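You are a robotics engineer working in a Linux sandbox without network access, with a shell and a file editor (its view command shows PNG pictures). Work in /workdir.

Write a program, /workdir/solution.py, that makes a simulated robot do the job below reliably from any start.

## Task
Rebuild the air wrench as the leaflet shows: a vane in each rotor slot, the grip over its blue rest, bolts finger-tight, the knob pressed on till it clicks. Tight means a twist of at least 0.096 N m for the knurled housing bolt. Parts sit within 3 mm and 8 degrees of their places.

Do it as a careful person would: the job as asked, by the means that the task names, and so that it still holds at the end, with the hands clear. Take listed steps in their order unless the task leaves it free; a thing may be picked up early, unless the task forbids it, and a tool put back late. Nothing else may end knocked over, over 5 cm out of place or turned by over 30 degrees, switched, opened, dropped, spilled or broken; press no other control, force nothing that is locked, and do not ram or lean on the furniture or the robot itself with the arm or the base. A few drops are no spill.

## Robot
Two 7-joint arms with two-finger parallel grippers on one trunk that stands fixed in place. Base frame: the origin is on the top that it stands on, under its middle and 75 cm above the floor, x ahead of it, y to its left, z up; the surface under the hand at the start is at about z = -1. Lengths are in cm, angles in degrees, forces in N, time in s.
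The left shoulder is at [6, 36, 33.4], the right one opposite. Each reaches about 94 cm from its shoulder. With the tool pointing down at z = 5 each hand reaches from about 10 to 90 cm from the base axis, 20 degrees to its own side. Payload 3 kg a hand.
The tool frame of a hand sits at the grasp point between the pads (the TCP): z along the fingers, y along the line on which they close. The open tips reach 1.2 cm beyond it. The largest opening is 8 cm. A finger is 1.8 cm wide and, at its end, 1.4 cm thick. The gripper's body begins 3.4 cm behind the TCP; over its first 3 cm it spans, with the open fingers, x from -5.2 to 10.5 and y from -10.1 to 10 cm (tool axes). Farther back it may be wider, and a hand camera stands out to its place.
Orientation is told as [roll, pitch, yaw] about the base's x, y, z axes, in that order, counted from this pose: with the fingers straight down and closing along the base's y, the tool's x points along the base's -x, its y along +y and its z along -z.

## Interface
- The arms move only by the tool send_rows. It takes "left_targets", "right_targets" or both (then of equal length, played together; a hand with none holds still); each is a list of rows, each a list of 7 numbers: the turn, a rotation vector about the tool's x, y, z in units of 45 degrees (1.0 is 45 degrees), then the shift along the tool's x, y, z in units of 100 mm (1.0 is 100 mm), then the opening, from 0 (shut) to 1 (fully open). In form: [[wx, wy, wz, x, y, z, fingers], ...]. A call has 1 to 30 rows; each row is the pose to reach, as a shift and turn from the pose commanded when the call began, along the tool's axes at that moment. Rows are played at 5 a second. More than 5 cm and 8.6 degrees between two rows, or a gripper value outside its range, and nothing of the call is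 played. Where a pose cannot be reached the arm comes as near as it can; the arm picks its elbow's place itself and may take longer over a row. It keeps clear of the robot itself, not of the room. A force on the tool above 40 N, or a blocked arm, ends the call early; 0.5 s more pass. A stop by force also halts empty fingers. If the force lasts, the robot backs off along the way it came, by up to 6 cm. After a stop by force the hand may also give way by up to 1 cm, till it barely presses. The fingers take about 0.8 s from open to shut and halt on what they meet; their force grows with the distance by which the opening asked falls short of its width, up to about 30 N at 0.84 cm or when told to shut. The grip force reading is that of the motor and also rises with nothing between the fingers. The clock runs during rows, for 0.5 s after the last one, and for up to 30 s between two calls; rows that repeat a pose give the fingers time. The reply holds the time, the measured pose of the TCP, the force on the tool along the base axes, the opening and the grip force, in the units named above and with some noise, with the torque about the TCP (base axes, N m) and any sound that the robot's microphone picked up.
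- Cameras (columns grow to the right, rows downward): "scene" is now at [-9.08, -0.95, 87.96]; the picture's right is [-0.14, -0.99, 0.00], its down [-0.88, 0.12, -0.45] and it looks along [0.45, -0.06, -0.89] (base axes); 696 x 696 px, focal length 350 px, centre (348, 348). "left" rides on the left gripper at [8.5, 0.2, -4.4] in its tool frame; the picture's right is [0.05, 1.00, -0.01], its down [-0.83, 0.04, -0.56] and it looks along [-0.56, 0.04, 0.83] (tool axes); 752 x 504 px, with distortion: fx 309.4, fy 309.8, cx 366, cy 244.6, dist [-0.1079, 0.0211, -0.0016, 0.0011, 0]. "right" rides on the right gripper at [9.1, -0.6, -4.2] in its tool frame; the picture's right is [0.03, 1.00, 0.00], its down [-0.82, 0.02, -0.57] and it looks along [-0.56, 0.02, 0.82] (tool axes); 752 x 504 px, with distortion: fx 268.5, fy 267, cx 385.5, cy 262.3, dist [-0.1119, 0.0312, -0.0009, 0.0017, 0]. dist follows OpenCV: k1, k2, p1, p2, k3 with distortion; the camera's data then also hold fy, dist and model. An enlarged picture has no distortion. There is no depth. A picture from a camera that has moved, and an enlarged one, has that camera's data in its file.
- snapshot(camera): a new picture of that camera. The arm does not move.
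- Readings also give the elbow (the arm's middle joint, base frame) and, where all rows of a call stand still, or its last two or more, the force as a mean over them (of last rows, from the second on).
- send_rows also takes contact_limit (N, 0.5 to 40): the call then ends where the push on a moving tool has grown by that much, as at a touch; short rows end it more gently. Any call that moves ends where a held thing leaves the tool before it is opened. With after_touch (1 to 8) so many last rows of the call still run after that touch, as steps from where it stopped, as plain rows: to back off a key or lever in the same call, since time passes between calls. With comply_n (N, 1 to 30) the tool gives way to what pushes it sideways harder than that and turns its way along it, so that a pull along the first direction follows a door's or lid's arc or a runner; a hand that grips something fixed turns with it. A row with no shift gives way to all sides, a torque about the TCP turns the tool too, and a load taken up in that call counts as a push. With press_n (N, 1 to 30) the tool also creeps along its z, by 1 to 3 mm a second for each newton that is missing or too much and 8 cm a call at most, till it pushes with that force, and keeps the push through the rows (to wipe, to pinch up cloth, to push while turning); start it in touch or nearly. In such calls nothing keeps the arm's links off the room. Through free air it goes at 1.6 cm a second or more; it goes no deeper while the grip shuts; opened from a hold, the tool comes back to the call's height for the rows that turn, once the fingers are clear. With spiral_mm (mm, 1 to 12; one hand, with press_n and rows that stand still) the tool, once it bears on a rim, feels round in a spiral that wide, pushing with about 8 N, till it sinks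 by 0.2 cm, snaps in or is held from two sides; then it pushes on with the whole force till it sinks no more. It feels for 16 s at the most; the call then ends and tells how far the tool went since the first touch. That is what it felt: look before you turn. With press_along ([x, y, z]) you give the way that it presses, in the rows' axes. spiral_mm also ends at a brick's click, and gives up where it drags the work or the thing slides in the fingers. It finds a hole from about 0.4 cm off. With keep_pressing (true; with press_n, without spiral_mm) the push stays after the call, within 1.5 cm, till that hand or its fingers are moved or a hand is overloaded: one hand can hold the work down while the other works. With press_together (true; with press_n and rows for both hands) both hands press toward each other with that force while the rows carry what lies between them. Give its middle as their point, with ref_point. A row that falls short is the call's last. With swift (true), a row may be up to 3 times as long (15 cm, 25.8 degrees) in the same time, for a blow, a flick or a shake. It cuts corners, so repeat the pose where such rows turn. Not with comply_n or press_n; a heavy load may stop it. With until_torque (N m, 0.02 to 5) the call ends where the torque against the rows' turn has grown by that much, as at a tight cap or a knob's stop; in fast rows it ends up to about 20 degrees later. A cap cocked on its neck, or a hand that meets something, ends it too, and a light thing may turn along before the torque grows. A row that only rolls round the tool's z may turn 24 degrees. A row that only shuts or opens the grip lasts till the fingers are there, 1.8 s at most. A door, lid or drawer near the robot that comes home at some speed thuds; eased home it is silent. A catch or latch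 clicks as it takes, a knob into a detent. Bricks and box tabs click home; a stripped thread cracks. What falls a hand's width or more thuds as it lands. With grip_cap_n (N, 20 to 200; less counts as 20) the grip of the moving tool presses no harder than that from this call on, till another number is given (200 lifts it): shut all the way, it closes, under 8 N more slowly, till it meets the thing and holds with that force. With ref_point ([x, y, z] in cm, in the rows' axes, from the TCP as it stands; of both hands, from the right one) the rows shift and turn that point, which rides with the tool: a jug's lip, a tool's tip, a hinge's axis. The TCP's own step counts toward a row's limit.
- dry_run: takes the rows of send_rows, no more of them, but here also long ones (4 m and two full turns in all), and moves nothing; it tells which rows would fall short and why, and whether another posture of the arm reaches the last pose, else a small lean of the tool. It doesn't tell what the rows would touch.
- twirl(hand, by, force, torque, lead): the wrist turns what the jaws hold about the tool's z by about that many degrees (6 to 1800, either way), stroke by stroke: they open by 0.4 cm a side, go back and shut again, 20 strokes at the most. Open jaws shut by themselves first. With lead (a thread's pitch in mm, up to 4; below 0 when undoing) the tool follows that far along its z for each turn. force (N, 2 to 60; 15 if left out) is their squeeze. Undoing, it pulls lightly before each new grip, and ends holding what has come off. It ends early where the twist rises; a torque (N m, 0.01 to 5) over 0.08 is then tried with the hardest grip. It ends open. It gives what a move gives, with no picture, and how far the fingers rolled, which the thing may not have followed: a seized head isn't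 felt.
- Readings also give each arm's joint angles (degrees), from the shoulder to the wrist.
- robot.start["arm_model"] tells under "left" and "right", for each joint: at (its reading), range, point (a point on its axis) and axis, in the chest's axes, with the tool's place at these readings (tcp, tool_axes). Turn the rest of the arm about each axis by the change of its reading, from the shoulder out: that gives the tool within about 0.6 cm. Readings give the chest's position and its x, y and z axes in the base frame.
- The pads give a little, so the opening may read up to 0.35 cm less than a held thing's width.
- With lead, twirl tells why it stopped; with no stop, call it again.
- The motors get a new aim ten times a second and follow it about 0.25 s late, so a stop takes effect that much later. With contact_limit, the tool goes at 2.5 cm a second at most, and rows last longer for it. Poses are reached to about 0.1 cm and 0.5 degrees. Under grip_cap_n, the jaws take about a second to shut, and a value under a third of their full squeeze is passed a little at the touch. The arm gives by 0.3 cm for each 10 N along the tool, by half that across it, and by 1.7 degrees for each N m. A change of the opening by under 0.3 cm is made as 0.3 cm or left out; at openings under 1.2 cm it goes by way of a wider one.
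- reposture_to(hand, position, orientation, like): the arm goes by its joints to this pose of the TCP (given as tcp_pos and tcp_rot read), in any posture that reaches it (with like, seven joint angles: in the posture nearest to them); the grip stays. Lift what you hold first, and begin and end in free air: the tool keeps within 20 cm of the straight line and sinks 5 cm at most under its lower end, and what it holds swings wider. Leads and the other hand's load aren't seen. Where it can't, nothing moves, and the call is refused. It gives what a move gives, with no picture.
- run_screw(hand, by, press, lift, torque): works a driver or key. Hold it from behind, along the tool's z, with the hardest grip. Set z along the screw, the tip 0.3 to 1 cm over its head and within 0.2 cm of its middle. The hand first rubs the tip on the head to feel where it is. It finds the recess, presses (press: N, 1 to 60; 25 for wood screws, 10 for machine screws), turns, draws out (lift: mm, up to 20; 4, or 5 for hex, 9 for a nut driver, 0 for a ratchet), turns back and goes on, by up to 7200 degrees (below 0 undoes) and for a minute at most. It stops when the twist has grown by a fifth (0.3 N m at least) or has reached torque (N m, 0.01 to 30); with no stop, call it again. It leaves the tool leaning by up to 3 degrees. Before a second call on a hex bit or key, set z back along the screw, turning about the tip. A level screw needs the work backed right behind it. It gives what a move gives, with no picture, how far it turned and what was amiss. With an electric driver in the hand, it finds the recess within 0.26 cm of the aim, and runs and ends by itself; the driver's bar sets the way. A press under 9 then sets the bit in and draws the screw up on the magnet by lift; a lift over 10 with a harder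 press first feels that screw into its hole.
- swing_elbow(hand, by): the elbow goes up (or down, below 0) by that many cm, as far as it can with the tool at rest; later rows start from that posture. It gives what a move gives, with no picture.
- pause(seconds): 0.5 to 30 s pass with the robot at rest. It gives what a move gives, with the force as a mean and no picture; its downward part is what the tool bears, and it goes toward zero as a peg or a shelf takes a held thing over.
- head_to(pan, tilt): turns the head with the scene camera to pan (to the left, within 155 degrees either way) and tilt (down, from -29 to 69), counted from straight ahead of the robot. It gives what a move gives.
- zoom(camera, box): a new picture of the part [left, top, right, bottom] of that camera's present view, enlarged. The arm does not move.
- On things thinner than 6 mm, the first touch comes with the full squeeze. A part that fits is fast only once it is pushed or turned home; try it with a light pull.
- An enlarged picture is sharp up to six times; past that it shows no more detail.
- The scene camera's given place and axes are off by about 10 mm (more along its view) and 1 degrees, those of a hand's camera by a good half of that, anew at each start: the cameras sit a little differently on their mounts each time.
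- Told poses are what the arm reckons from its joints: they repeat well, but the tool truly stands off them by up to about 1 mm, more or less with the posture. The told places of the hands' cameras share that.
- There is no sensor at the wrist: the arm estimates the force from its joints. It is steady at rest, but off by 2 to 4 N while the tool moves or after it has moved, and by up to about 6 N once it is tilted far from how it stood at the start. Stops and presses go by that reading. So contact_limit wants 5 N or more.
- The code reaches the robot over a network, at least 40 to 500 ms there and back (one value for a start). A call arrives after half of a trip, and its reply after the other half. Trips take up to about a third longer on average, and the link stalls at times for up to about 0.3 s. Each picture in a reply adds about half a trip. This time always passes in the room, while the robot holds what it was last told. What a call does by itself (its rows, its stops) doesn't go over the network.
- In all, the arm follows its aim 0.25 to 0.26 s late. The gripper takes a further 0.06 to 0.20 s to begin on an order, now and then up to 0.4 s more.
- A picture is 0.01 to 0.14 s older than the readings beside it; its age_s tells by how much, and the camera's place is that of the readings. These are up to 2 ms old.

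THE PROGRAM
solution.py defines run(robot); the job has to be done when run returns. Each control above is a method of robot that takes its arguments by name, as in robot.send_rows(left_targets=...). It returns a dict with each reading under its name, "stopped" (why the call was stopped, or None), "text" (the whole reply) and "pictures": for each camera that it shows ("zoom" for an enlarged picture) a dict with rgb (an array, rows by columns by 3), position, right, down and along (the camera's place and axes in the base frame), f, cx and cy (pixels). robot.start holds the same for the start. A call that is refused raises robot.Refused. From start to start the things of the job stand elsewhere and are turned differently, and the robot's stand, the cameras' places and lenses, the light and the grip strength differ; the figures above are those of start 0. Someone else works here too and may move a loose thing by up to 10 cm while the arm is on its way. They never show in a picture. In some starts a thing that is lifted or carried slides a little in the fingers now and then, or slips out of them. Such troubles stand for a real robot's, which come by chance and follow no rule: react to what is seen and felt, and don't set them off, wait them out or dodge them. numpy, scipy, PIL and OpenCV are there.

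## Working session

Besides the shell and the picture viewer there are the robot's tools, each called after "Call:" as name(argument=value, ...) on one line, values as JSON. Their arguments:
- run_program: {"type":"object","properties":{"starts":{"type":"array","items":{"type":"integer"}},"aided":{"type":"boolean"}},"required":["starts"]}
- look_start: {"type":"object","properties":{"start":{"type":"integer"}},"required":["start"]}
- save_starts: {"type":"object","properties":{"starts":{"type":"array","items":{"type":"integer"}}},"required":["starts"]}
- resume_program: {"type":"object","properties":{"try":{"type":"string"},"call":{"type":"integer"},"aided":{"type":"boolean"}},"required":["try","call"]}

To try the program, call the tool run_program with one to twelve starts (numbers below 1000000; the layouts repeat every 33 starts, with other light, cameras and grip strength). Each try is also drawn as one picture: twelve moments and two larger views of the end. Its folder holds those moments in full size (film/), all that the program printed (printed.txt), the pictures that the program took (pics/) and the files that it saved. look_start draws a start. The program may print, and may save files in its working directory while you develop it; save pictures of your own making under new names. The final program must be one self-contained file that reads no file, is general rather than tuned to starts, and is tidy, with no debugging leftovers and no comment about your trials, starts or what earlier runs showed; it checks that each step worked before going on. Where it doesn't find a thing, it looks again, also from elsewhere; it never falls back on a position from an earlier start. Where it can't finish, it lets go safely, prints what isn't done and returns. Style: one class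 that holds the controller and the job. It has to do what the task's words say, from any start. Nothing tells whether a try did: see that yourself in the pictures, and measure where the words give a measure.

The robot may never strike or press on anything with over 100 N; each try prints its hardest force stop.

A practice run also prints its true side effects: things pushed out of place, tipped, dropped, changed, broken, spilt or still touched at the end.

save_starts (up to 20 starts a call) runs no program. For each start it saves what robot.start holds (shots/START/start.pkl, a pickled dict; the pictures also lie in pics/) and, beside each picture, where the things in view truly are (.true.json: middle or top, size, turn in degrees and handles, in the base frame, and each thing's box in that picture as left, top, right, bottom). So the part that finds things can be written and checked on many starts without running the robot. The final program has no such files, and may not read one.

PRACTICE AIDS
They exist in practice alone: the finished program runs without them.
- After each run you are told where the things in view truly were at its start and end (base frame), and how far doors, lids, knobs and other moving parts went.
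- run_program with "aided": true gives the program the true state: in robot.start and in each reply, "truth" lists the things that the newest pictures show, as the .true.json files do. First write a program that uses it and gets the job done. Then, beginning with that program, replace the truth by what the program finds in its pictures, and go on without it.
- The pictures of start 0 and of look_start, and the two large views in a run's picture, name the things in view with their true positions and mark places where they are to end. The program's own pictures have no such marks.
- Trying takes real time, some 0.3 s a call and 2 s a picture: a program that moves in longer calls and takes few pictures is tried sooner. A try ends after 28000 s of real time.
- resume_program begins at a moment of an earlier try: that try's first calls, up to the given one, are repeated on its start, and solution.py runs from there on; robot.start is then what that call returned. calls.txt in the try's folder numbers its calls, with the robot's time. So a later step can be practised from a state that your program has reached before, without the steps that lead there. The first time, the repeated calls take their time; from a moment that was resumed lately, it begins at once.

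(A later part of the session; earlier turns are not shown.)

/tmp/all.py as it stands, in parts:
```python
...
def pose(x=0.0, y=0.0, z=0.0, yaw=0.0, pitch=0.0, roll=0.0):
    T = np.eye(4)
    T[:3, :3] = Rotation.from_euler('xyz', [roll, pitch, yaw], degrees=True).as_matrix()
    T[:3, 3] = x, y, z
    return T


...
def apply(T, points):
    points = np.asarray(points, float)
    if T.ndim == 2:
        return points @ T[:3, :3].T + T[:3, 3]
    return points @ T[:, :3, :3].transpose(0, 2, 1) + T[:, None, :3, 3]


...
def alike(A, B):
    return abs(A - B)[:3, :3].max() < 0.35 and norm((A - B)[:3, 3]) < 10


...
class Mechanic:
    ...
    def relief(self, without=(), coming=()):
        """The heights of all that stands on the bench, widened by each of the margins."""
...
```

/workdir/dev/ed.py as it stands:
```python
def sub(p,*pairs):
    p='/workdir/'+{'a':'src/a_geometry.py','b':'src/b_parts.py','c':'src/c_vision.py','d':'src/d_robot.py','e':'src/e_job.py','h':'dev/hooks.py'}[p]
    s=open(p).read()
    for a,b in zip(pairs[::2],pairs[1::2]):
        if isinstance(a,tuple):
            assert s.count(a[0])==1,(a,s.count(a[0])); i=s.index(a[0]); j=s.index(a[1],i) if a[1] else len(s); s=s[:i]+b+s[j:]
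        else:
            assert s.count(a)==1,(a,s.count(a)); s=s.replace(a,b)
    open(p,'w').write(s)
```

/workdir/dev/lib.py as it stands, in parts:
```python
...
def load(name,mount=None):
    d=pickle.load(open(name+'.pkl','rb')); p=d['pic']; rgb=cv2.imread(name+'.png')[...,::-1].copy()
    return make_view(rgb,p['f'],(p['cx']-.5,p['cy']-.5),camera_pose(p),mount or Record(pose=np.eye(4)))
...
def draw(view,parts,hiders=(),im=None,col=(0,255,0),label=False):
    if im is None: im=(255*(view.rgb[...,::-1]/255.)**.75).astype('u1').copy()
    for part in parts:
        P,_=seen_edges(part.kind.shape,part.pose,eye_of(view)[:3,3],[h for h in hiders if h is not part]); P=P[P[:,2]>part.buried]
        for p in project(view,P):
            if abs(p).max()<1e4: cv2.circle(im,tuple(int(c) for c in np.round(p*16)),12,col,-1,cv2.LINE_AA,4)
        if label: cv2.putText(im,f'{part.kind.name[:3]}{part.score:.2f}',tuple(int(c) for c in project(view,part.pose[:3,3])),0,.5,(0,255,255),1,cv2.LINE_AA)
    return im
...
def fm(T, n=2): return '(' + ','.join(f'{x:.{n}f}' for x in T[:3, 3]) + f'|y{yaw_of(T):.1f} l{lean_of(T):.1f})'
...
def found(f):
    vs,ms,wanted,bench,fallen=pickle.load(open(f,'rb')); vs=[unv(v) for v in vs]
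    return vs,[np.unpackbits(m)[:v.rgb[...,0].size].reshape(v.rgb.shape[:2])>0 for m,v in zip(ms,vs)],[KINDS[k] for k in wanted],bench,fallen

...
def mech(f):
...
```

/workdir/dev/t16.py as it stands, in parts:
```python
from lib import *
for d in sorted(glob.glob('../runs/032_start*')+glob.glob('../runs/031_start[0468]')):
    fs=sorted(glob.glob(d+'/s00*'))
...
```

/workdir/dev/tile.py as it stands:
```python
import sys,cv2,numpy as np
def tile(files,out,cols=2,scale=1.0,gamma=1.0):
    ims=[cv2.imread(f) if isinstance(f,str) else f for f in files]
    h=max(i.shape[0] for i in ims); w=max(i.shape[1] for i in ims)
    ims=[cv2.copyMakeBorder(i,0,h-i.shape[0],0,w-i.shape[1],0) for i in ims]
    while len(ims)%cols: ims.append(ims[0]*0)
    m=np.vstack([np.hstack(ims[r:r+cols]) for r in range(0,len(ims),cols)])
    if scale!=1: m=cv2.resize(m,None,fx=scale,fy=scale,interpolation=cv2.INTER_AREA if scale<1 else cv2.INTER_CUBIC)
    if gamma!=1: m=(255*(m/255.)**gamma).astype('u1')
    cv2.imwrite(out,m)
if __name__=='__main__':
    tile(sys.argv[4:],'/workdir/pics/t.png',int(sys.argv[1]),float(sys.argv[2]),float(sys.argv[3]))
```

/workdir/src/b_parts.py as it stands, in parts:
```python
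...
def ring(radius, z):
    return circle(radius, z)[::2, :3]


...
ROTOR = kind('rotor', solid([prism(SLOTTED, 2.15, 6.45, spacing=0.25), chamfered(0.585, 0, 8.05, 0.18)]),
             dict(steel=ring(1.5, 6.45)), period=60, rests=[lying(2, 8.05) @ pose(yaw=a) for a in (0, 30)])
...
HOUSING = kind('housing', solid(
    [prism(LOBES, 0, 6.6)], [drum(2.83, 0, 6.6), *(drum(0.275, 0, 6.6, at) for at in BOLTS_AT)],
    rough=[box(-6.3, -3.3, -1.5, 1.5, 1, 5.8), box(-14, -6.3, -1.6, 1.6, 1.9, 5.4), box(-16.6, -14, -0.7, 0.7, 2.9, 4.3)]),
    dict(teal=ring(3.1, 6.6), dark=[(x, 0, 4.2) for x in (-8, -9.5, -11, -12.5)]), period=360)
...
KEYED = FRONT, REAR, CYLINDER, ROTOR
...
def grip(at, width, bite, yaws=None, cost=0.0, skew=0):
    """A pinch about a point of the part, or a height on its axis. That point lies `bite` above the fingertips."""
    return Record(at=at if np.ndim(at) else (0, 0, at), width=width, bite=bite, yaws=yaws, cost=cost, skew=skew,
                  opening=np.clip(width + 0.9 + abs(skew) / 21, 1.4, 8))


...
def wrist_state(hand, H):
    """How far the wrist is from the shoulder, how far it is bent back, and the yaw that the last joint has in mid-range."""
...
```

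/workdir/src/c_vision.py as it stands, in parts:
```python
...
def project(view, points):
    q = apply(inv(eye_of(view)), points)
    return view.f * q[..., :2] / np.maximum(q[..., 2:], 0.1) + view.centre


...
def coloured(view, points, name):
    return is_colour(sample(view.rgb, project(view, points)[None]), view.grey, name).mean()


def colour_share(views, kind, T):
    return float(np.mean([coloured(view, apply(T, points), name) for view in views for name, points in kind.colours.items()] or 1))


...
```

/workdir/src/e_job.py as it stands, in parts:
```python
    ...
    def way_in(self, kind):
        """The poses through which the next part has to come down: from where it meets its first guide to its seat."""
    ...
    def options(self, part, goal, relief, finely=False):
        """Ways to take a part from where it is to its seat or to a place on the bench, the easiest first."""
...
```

View /workdir/pics/t.png

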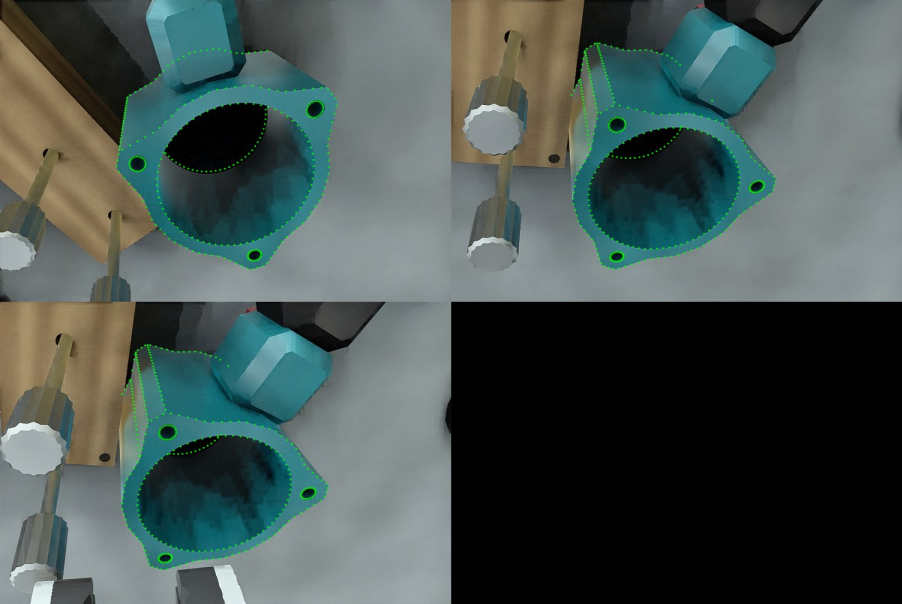

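```bash
cd /workdir/dev; export OMP_NUM_THREADS=1 OPENBLAS_NUM_THREADS=1; cat > t30.py <<'EOF'
from lib import *
ims=[]
for d in ['037_start16','037_start13','037_start9','037_start17']:
    m=mech(f'../runs/{d}/s00*'); h=[p for p in m.spare if p.kind is HOUSING][0]
    vs,ms,w,b,_=found(sorted(glob.glob(f'../runs/{d}/f*.pkl'))[0]); v=vs[0]
    for a in (0,120,240): print(d,a,[round(coloured(v,apply(h.pose@pose(yaw=a),P),n),2) for n,P in HOUSING.colours.items()])
    c=project(v,h.pose[:3,3]).astype(int); im=draw(v,[h]); ims.append(np.ascontiguousarray(np.pad(im,((300,300),(300,300),(0,0)))[c[1]+150:c[1]+430,c[0]:c[0]+600]))
tile(ims,'../pics/t.png',2,1)
EOF
python3 t30.py
```

```text
037_start16 0 [np.float64(1.0), np.float64(1.0)]
037_start16 120 [np.float64(1.0), np.float64(0.0)]
037_start16 240 [np.float64(1.0), np.float64(1.0)]
037_start13 0 [np.float64(1.0), np.float64(1.0)]
037_start13 120 [np.float64(1.0), np.float64(0.0)]
037_start13 240 [np.float64(1.0), np.float64(0.0)]
037_start9 0 [np.float64(1.0), np.float64(1.0)]
037_start9 120 [np.float64(1.0), np.float64(0.0)]
037_start9 240 [np.float64(1.0), np.float64(0.0)]
037_start17 0 [np.float64(1.0), np.float64(1.0)]
037_start17 120 [np.float64(1.0), np.float64(0.0)]
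037_start17 240 [np.float64(1.0), np.float64(0.0)]
```

View /workdir/pics/t.png

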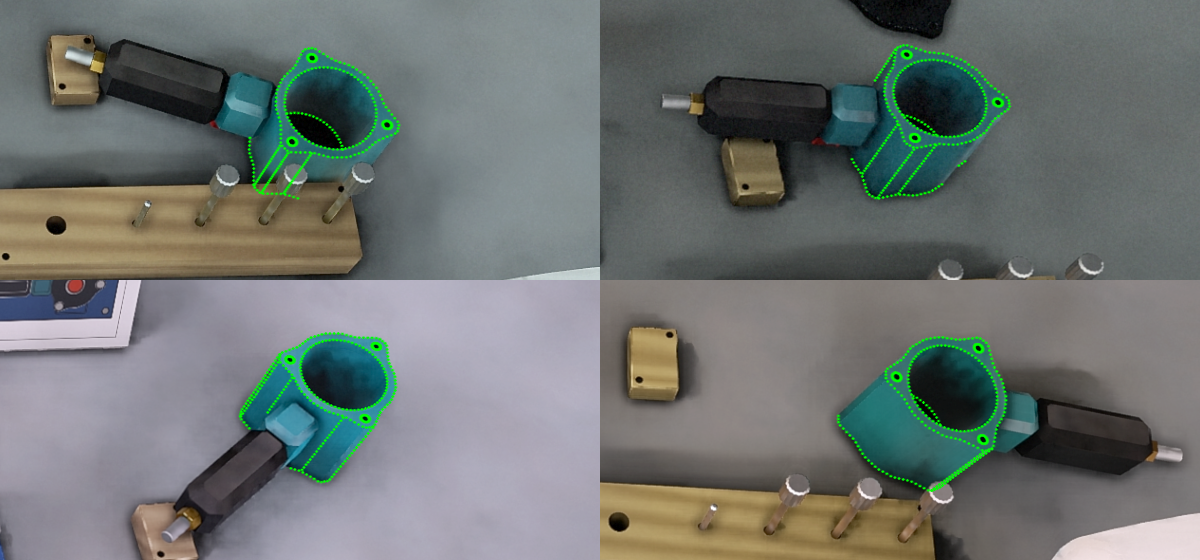

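```bash
cd /workdir/dev; export OMP_NUM_THREADS=1 OPENBLAS_NUM_THREADS=1; cat > e13.py <<'EOF'
from ed import sub
sub('b', "    dict(teal=ring(3.1, 6.6), dark=[(x, 0, 4.2) for x in (-8, -9.5, -11, -12.5)]), period=360)",
"""    dict(teal=[*ring(3.1, 6.6)[::5], *lattice((-4.4, -5, -5.6), (-0.8, 0, 0.8), 5)], dark=GRIP_CORE, black=GRIP_CORE), period=360)""",
"NOSE_HEIGHT = 6.07\n", "GRIP_CORE = lattice(np.arange(-12.5, -7), (-1, 0, 1), 3.8)\nNOSE_HEIGHT = 6.07\n",
("def lattice(", "FINGER_POINTS ="), "")
sub('a', "def polar(", '''def lattice(xs, ys, zs):
    return np.stack(np.meshgrid(xs, ys, zs), -1).reshape(-1, 3)


def polar(''')
sub('c', """    if name == 'dark':
        return (value < 0.72) & (saturation < 0.4)
""", """    if name in ('dark', 'black'):
        return (value < (0.72 if name == 'dark' else 0.5)) & (saturation < 0.4)
""",
"""    if part.kind in KEYED:
        if abs(""", """    if part.kind is HOUSING:
        part.pose = max((part.pose @ pose(yaw=a) for a in (0, 120, 240)), key=lambda T: colour_share(views, HOUSING, T))
    if part.kind in KEYED:
        if abs(""")
EOF
python3 e13.py; cat > t31.py <<'EOF'
from lib import *
for d in sorted(glob.glob('../runs/037_start*')+glob.glob('../runs/032_start*')+glob.glob('../runs/031_start[0468]')):
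    if not glob.glob(d+'/s00*'): continue
    m=mech(d+'/s00*'); h=[p for p in m.spare if p.kind is HOUSING][0]
    vs,ms,w,b,_=found(sorted(glob.glob(d+'/f*.pkl'))[0])
    out=[round(colour_share(vs,HOUSING,h.pose@pose(yaw=a)),2) for a in (0,120,240)]
    for f in glob.glob(d+'/o*closehousing.jpg')[:1]:
        vs,p,_=pickle.load(open(f.replace('/o','/c').replace('_closehousing.jpg','.pkl'),'rb'))
        out+=['close']+[round(colour_share(list(map(unv,vs)),HOUSING,p['pose']@pose(yaw=a)),2) for a in (0,120,240)]
    print(d[8:],*out)
EOF
python3 t31.py | paste - -; ./at 037_start19 380 42
```

```text
031_start0 0.93 0.49 0.31 close 0.91 0.38 0.69	031_start4 1.0 0.16 0.16 close 0.99 0.82 0.3
031_start6 1.0 0.34 0.71 close 0.94 0.69 0.84	031_start8 1.0 0.18 0.16 close 0.95 0.59 0.66
032_start1 0.32 0.18 1.0	032_start10 1.0 0.16 0.16 close 0.91 0.77 0.66
032_start11 1.0 0.19 0.33 close 0.91 0.39 0.69	032_start12 1.0 0.16 0.18 close 0.93 0.66 0.3
032_start13 1.0 0.19 0.22 close 0.93 0.8 0.47	032_start14 1.0 0.19 0.18
032_start15 1.0 0.16 0.2	032_start2 1.0 0.16 0.22 close 0.96 0.32 0.58
032_start3 1.0 0.27 0.48 close 0.9 0.79 0.45	032_start7 1.0 0.2 0.22 close 0.9 0.82 0.45
032_start9 1.0 0.16 0.16	037_start13 1.0 0.21 0.22
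037_start14 1.0 0.21 0.18	037_start16 0.49 0.16 1.0 close 0.43 0.79 0.85
037_start17 0.96 0.16 0.33	037_start18 1.0 0.32 0.18
037_start19 1.0 0.16 0.16 close 0.93 0.64 0.75	037_start5 1.0 0.16 0.16 close 1.0 0.5 0.62
037_start9 1.0 0.16 0.16 close 0.89 0.74 0.36	
[393 655s] push 6N left 0.00: 4.82/1 1.28/3 0.50/1 xy [-0.05 -0.03] F [ 3. -1. 0.]
[395 656s] send_rows left {} [35.29, -9.41, 7.34] F [1.8, -0.1, 0.7] gap 5.54 passed its limit at 40 N (the readings are
[395 657s] push 6N left 0.19: 0.22/2 0.04/0 xy [-0.04 -0.02] F [ 3. 0. -0.]
[395 657s] let go at (-0.04,-0.02,0.04|y-0.8 l0.1) F [1.8, -0.1, 0.7]
[400 661s] SEATED front plate (-0.04,0.01,0.00|0.0,0.0,-0.7) in nose (-0.04,0.01,-0.30|y-1.2 l0.0) sup 0.79
[400 661s] ===== rotor 3 wall 841
[410 675s] plan rotor (18.41,-42.04,-0.24|y27.0 l0.6) NONE
[410 675s] ASIDE rotor
[412 675s] plan rotor (18.41,-42.04,-0.24|y27.0 l0.6) NONE
[462 675s] ASIDE housing
[462 675s] plan housing (33.55,-42.23,-0.07|y-85.1 l9.6) NONE
[464 675s] plan housing (33.55,-42.23,-0.07|y-85.1 l9.6) right cost 5.9 w0.72 pick (32.9,-38.0,6.7|y2.3 l30.4) put (56.0,-45.8,7.2|y-91.3 l30.4) lift 0.00
[472 730s] close True (33.23,-42.12,0.28|y-85.9 l9.6) chg (-0.07,-0.31,0.38|-0.8,-0.0,-0.7) sup 0.57
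[475 733s] still True (-0.01,-0.02,0.00|0.0,-0.0,0.0) sup 0.39
[495 762s] push 4N left 0.52: -3.02/1 -5.86/7 -5.86/-0 xy [37.75 14.13] F [ 5. -2. -4.]
[495 762s] let go at (37.75,14.13,-5.86|y-94.3 l4.9) F [1.8, -0.5, -3.7]
[505 772s] plan rotor (18.41,-42.04,-0.24|y27.0 l0.6) NONE
[505 772s] ASIDE rotor
[509 772s] plan rotor (18.41,-42.04,-0.24|y27.0 l0.6) NONE
[557 772s] NOTE drags 1012 [[31.2, -19.4, -6.1], [31.3, -19.4, 2.0]] ('right', 4, '(31.54,-16.58,3.20|y15.0 l50.0)', [7.7, -0.0, -0.0])
[571 845s] push 3N left 0.54: 2.75/0 2.46/3 2.47/0 xy [ 30.71 -16.83] F [ 4. -0. 5.]
[575 856s] TROUBLE LookupError('the rotor has been drawn into the open')
[593 874s] ===== rotor 3 wall 1231
[601 874s] NOTE scan [ 3. -54. -0.] ['rotor']
[608 923s] find_stray rotor (-6.0,-55.7,1.4|y-97.7 l89.9)0.16 38s
[608 923s] NOTE scan [ 19. -50. 4.] ['rotor']
[621 974s] find_stray rotor (18.5,-42.3,-0.2|y39.4 l1.0)0.40 43s
[628 1011s] plan rotor (18.49,-42.28,-0.22|y39.4 l1.0) right cost 8.9 w1.17 pick (18.5,-42.2,7.8|y169.1 l44.3) put (35.5,-9.5,12.3|y134.3 l45.0) lift 0.00
[632 1023s] close True (18.43,-42.18,-0.19|y28.9 l0.5) chg (0.02,0.11,0.03|0.5,-0.1,-10.5) sup 0.58
[639 1036s] plan rotor (18.43,-42.18,-0.19|y28.9 l0.5) right cost 8.9 w1.17 pick (18.5,-42.2,7.9|y168.7 l44.5) put (35.5,-9.5,12.3|y144.3 l45.0) lift 0.00
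[643 1048s] close True (18.46,-42.20,-0.20|y28.9 l0.6) chg (0.01,-0.02,-0.01|-0.0,-0.0,0.0) sup 0.57
[646 1051s] still True (-0.04,0.01,0.00|0.0,-0.0,-0.0) sup 0.54
[660 1070s] send_rows right {} [42.27, -19.58, 19.15] F [6.0, -2.0, 0.0] gap 2.72 None {'heard': 'thud'}
[660 1072s] NOTE INJECTED DROP rotor (10.6,6.1,5.2|y95.1 l0.9)
[661 1074s] let go at (10.62,6.14,5.22|y95.1 l0.9) F [6.0, -2.0, 0.2]
[664 1077s] TROUBLE LookupError('the rotor is not in the fingers')
[682 1096s] ===== rotor 3 wall 1640
[682 1096s] plan rotor (42.50,-1.07,1.80|y-54.9 l90.2) NONE
[682 1096s] ASIDE rotor
[684 1096s] plan rotor (42.50,-1.07,1.80|y-54.9 l90.2) left cost 7.3 w1.17 pick (42.3,-1.8,2.2|y-85.3 l26.8) put (40.5,32.1,2.2|y-0.6 l12.3) lift 0.00
[692 1136s] close True (42.84,-9.70,1.75|y-120.1 l90.0) chg (-0.01,-0.06,8.64|-0.1,179.8,-0.0) sup 0.31
[697 1146s] plan rotor (42.84,-9.70,1.75|y-120.1 l90.0) NONE
```

```bash
cd /workdir/dev; python3 -c "
from ed import sub
sub('c','''        part.pose = max((part.pose @ pose(yaw=a) for a in (0, 120, 240)), key=lambda T: colour_share(views, HOUSING, T))
''','''        turn = max((0, 120, 240), key=lambda a: colour_share(views, HOUSING, part.pose @ pose(yaw=a)) + 0.1 * (a == 0))
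        part.pose = part.pose @ pose(yaw=turn)
''')"; awk '{n=substr($1,2)+0} n>=400 && n<=557' ../runs/037_start19/log.txt | grep "  dry " | sed 's/.*dry \([a-z]*\) .*(row [0-9]*: /\1 /; s/short by [^;)]*//' | cut -c1-170 | sort | uniq -c | sort -rn | head -12; export OMP_NUM_THREADS=1; cat > t32.py <<'EOF'
from lib import *
m=mech('../runs/037_start19/s03_66*'); p=[p for p in m.spare if p.kind is ROTOR][0]
o=m.options(p,m.way_in(ROTOR)[-1],m.relief([p])); print(len(o)); seen=[]
for w in o:
    if not any(w.hand is s.hand and alike(w.pick,s.pick) for s in seen):
        seen.append(w); print(w.hand.name,'%.1f'%w.cost,w.grip.width,fm(w.pick,1),fm(w.put,1),np.round(wrist_state(w.hand,w.pick)),w.pick[:3,2].round(2))
d=pickle.load(open('../shots/0/start.pkl','rb')); print(json.dumps(d['arm_model']['right'])[:1500])
EOF
python3 t32.py
```

```text
     68 right the arm would meet the robot's body; ; no clear posture reaches the last pose from here; it does with the tool turned by [-1
     44 left the arm would meet the other arm; ; no clear posture reaches the last pose from here)
39
left 8.6 1.17 (18.5,-42.0,7.7|y17.0 l19.5) (35.4,-9.6,12.2|y-65.7 l20.0) [  70.  -60. -121.] [0.32 0.09 0.94]
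right 12.4 4 (18.4,-42.4,5.6|y-82.8 l55.4) (35.5,-9.1,10.1|y74.3 l55.0) [ 24. -48. -14.] [ 0.1  -0.82  0.57]
right 13.7 4 (18.4,-42.4,5.6|y97.2 l55.4) (35.6,-9.7,10.1|y134.3 l55.0) [ 24. -48. -14.] [ 0.1  -0.82  0.57]
left 15.1 1.17 (18.4,-42.1,7.8|y-163.0 l9.5) (35.3,-9.4,12.2|y-65.7 l10.0) [  70.  -62. -123.] [0.16 0.04 0.99]
{"at": [0.71, -16.41, 4.33, 137.3, 1.42, 59.08, 4.14], "range": [[-164.0, 164.0], [-99.0, 99.0], [-164.0, 164.0], [6.0, 174.0], [-164.0, 164.0], [-33.0, 179.0], [-209.0, 119.0]], "point": [[6.0, -36.0, 0.0], [6.0, -36.0, 0.0], [-2.93, -36.11, 30.32], [4.96, -35.39, 32.64], [42.02, -32.5, 19.98], [42.02, -32.5, 19.98], [50.8, -31.87, 9.28]], "axis": [[0.0, 0.0, 1.0], [-0.0124, 0.9999, 0.0], [-0.2825, -0.0035, 0.9593], [-0.0848, 0.9962, -0.0213], [0.8556, 0.0619, -0.5139], [-0.0722, 0.9974, -0.0001], [-0.0001, -0.0001, -1.0]], "slides": [false, false, false, false, false, false, false], "tcp": [50.8, -31.87, -0.72], "tool_axes": [[-1.0, 0.0001, 0.0001], [0.0001, 1.0, -0.0001], [-0.0001, -0.0001, -1.0]]}
```

```bash
cd /workdir/dev; ./at 037_start13 195 40 | awk '!s[substr($0,index($0,"]"))]++' | head -30; python3 tile.py 1 0.6 1 $(ls ../runs/037_start13/o0[23]*stray.jpg | tail -1)
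```

```text
[215 362s] NOTE scan [ 32. -24. -1.] ['pin']
[221 372s] find_stray pin (31.9,-20.5,-0.8|y-88.4 l90.4)0.66 4s
[221 372s] plan pin (31.85,-20.46,-0.77|y-88.4 l90.4) NONE
[221 372s] ASIDE pin
[223 372s] plan pin (31.85,-20.46,-0.77|y-88.4 l90.4) left cost 3.7 w0.4 pick (32.0,-24.4,0.2|y-88.4 l0.0) put (57.6,25.6,0.3|y-135.0 l0.0) lift 0.01
[231 416s] close True (31.81,-20.43,-0.74|y-88.4 l89.9) chg (-0.03,-0.03,-0.03|-0.0,-0.4,-0.0) sup 0.67
[234 417s] still True (-0.00,0.00,-0.01|0.0,-0.0,0.0) sup 0.68
[241 426s] push 3N left 0.26: -5.85/1 -6.07/3 -6.08/5 -6.07/0 xy [ 9. -6.08] F [2. 1. 6.]
[246 433s] send_rows left {} [55.75, 22.39, 12.77] F [1.2, -0.2, 1.8] gap 0.0 the held thing left the tool; the commanded pose is now the mea
[246 436s] let go at (-39.11,22.82,6.59|y-45.0 l89.8) F [1.2, -0.2, 1.8]
[249 439s] TROUBLE LookupError('the pin is not in the fingers')
[267 457s] ===== pin 1 wall 599
[290 508s] NOTE scan [55. 21. -1.] ['pin']
[297 522s] find_stray pin (57.1,23.0,-1.2|y-131.5 l90.3)0.52 11s
[297 522s] plan pin (57.09,23.02,-1.25|y-131.5 l90.3) NONE
[297 522s] NOTE drags 0 [[-37.0, 21.5, -6.4], [-32.2, 16.9, -6.4]]
[297 522s] ASIDE knob
[299 522s] plan knob (56.91,10.24,-0.92|y-0.0 l0.0) left cost 2.4 w2.35 pick (56.9,10.5,0.6|y-80.0 l25.0) put (55.9,20.2,0.6|y-60.0 l25.0) lift 0.00
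[305 559s] close True (56.76,10.29,-0.94|y0.1 l0.3) chg (-0.15,0.05,-0.03|0.3,0.0,0.1) sup 0.39
[308 561s] still True (-0.00,-0.05,0.00|-0.0,-0.0,0.0) sup 0.51
[325 583s] push 4N left 0.93: -3.31/0 -5.74/5 -5.73/0 xy [-33.99 20.27] F [2. 2. 5.]
[325 583s] let go at (-33.99,20.27,-5.73|y106.9 l0.3) F [2.2, 1.9, 1.8]
[330 587s] plan knob (56.05,20.00,-0.57|y19.9 l0.3) left cost 0.0 w2.35 pick (56.0,20.0,1.0|y-60.1 l0.3) put (56.0,20.0,0.7|y-60.0 l0.0) lift 0.00
[336 626s] close True (56.14,19.85,-0.94|y20.2 l0.2) chg (0.03,-0.17,-0.37|0.5,-0.1,0.4) sup 0.33
[339 628s] still True (0.02,0.00,-0.00|0.0,0.0,-0.0) sup 0.39
[358 651s] push 4N left 0.58: -3.30/1 -6.09/7 -6.10/-0 xy [-34. 20.19] F [-1. 1. 9.]
[358 651s] let go at (-34.00,20.19,-6.10|y106.9 l0.1) F [1.8, 0.8, 1.6]
[363 655s] plan knob (55.97,20.00,-0.95|y19.8 l0.1) left cost 0.0 w2.35 pick (56.0,20.0,0.7|y-60.2 l0.1) put (56.0,20.0,0.7|y-60.0 l0.0) lift 0.00
```

View /workdir/pics/t.png

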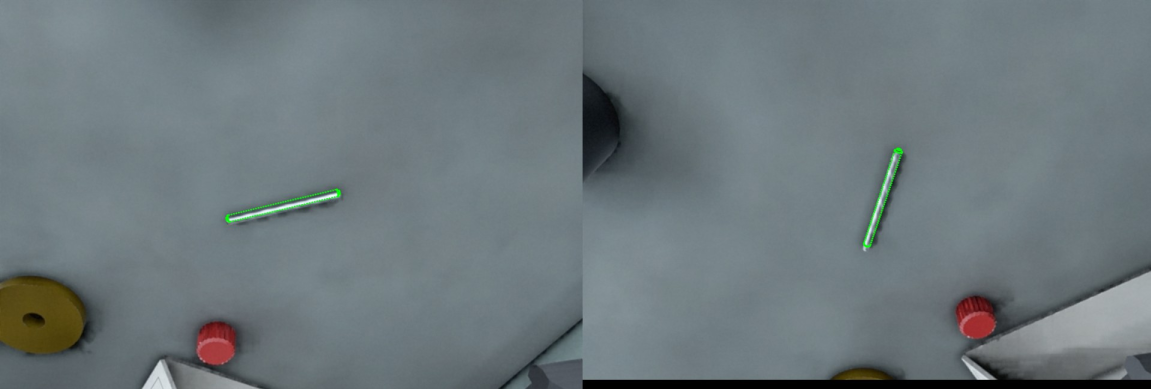

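```bash
cd /workdir; wc -l src/*.py; ls dev runs
```

```text
   178 src/a_geometry.py
   284 src/b_parts.py
   487 src/c_vision.py
   433 src/d_robot.py
   638 src/e_job.py
  2020 total
dev:
TH.pkl
an
at
base0.py
build.py
e1.py
e10.py
e11.py
e12.py
e13.py
e2.py
e3.py
e4.py
e5.py
e6.py
e7.py
e8.py
e9.py
ed.py
geo.py
hooks.py
lean.pkl
lg
lib.py
m1.py
m2.py
m3.py
m4.py
m5.py
m6.py
nose0.pkl
scene_true.pkl
st.py
t1.py
t10.py
t11.py
t12.py
t13.py
t14.py
t15.py
t16.py
t17.py
t18.py
t19.py
t2.py
t20.py
t21.py
t22.py
t23.py
t24.py
t25.py
t26.py
t27.py
t28.py
t29.py
t3.py
t30.py
t31.py
t32.py
t4.py
t5.py
t6.py
t7.py
t8.py
t9.py
tile.py
tr
x1.py
x2.py
x3.py
x4.py
x5.py
x6.py
x7.py
x8.py
x9.py

runs:
002_start0
003_start0
004_start0
005_start0
006_start0
007_start0
007_start1
007_start10
007_start11
007_start2
007_start3
007_start4
007_start5
007_start6
007_start7
007_start8
007_start9
008_start0
009_start0
010_start0
011_start0
011_start5
011_start7
011_start8
012_start0
012_start4
013_start4
014_start0
014_start4
014_start5
014_start7
015_start0
015_start3
015_start4
016_start0
016_start3
016_start4
017_start3
018_start3
019_start3
020_start3
021_start3
022_start3
023_start3
024_start3
025_start3
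026_start3
027_start3
028_start3
029_start3
030_start3
031_start0
031_start1
031_start2
031_start4
031_start5
031_start6
031_start7
031_start8
032_start1
032_start10
032_start11
032_start12
032_start13
032_start14
032_start15
032_start2
032_start3
032_start5
032_start7
032_start9
033_start2
034_start1
034_start15
035_start15
036_start1
037_start13
037_start14
037_start16
037_start17
037_start18
037_start19
037_start5
037_start9
```

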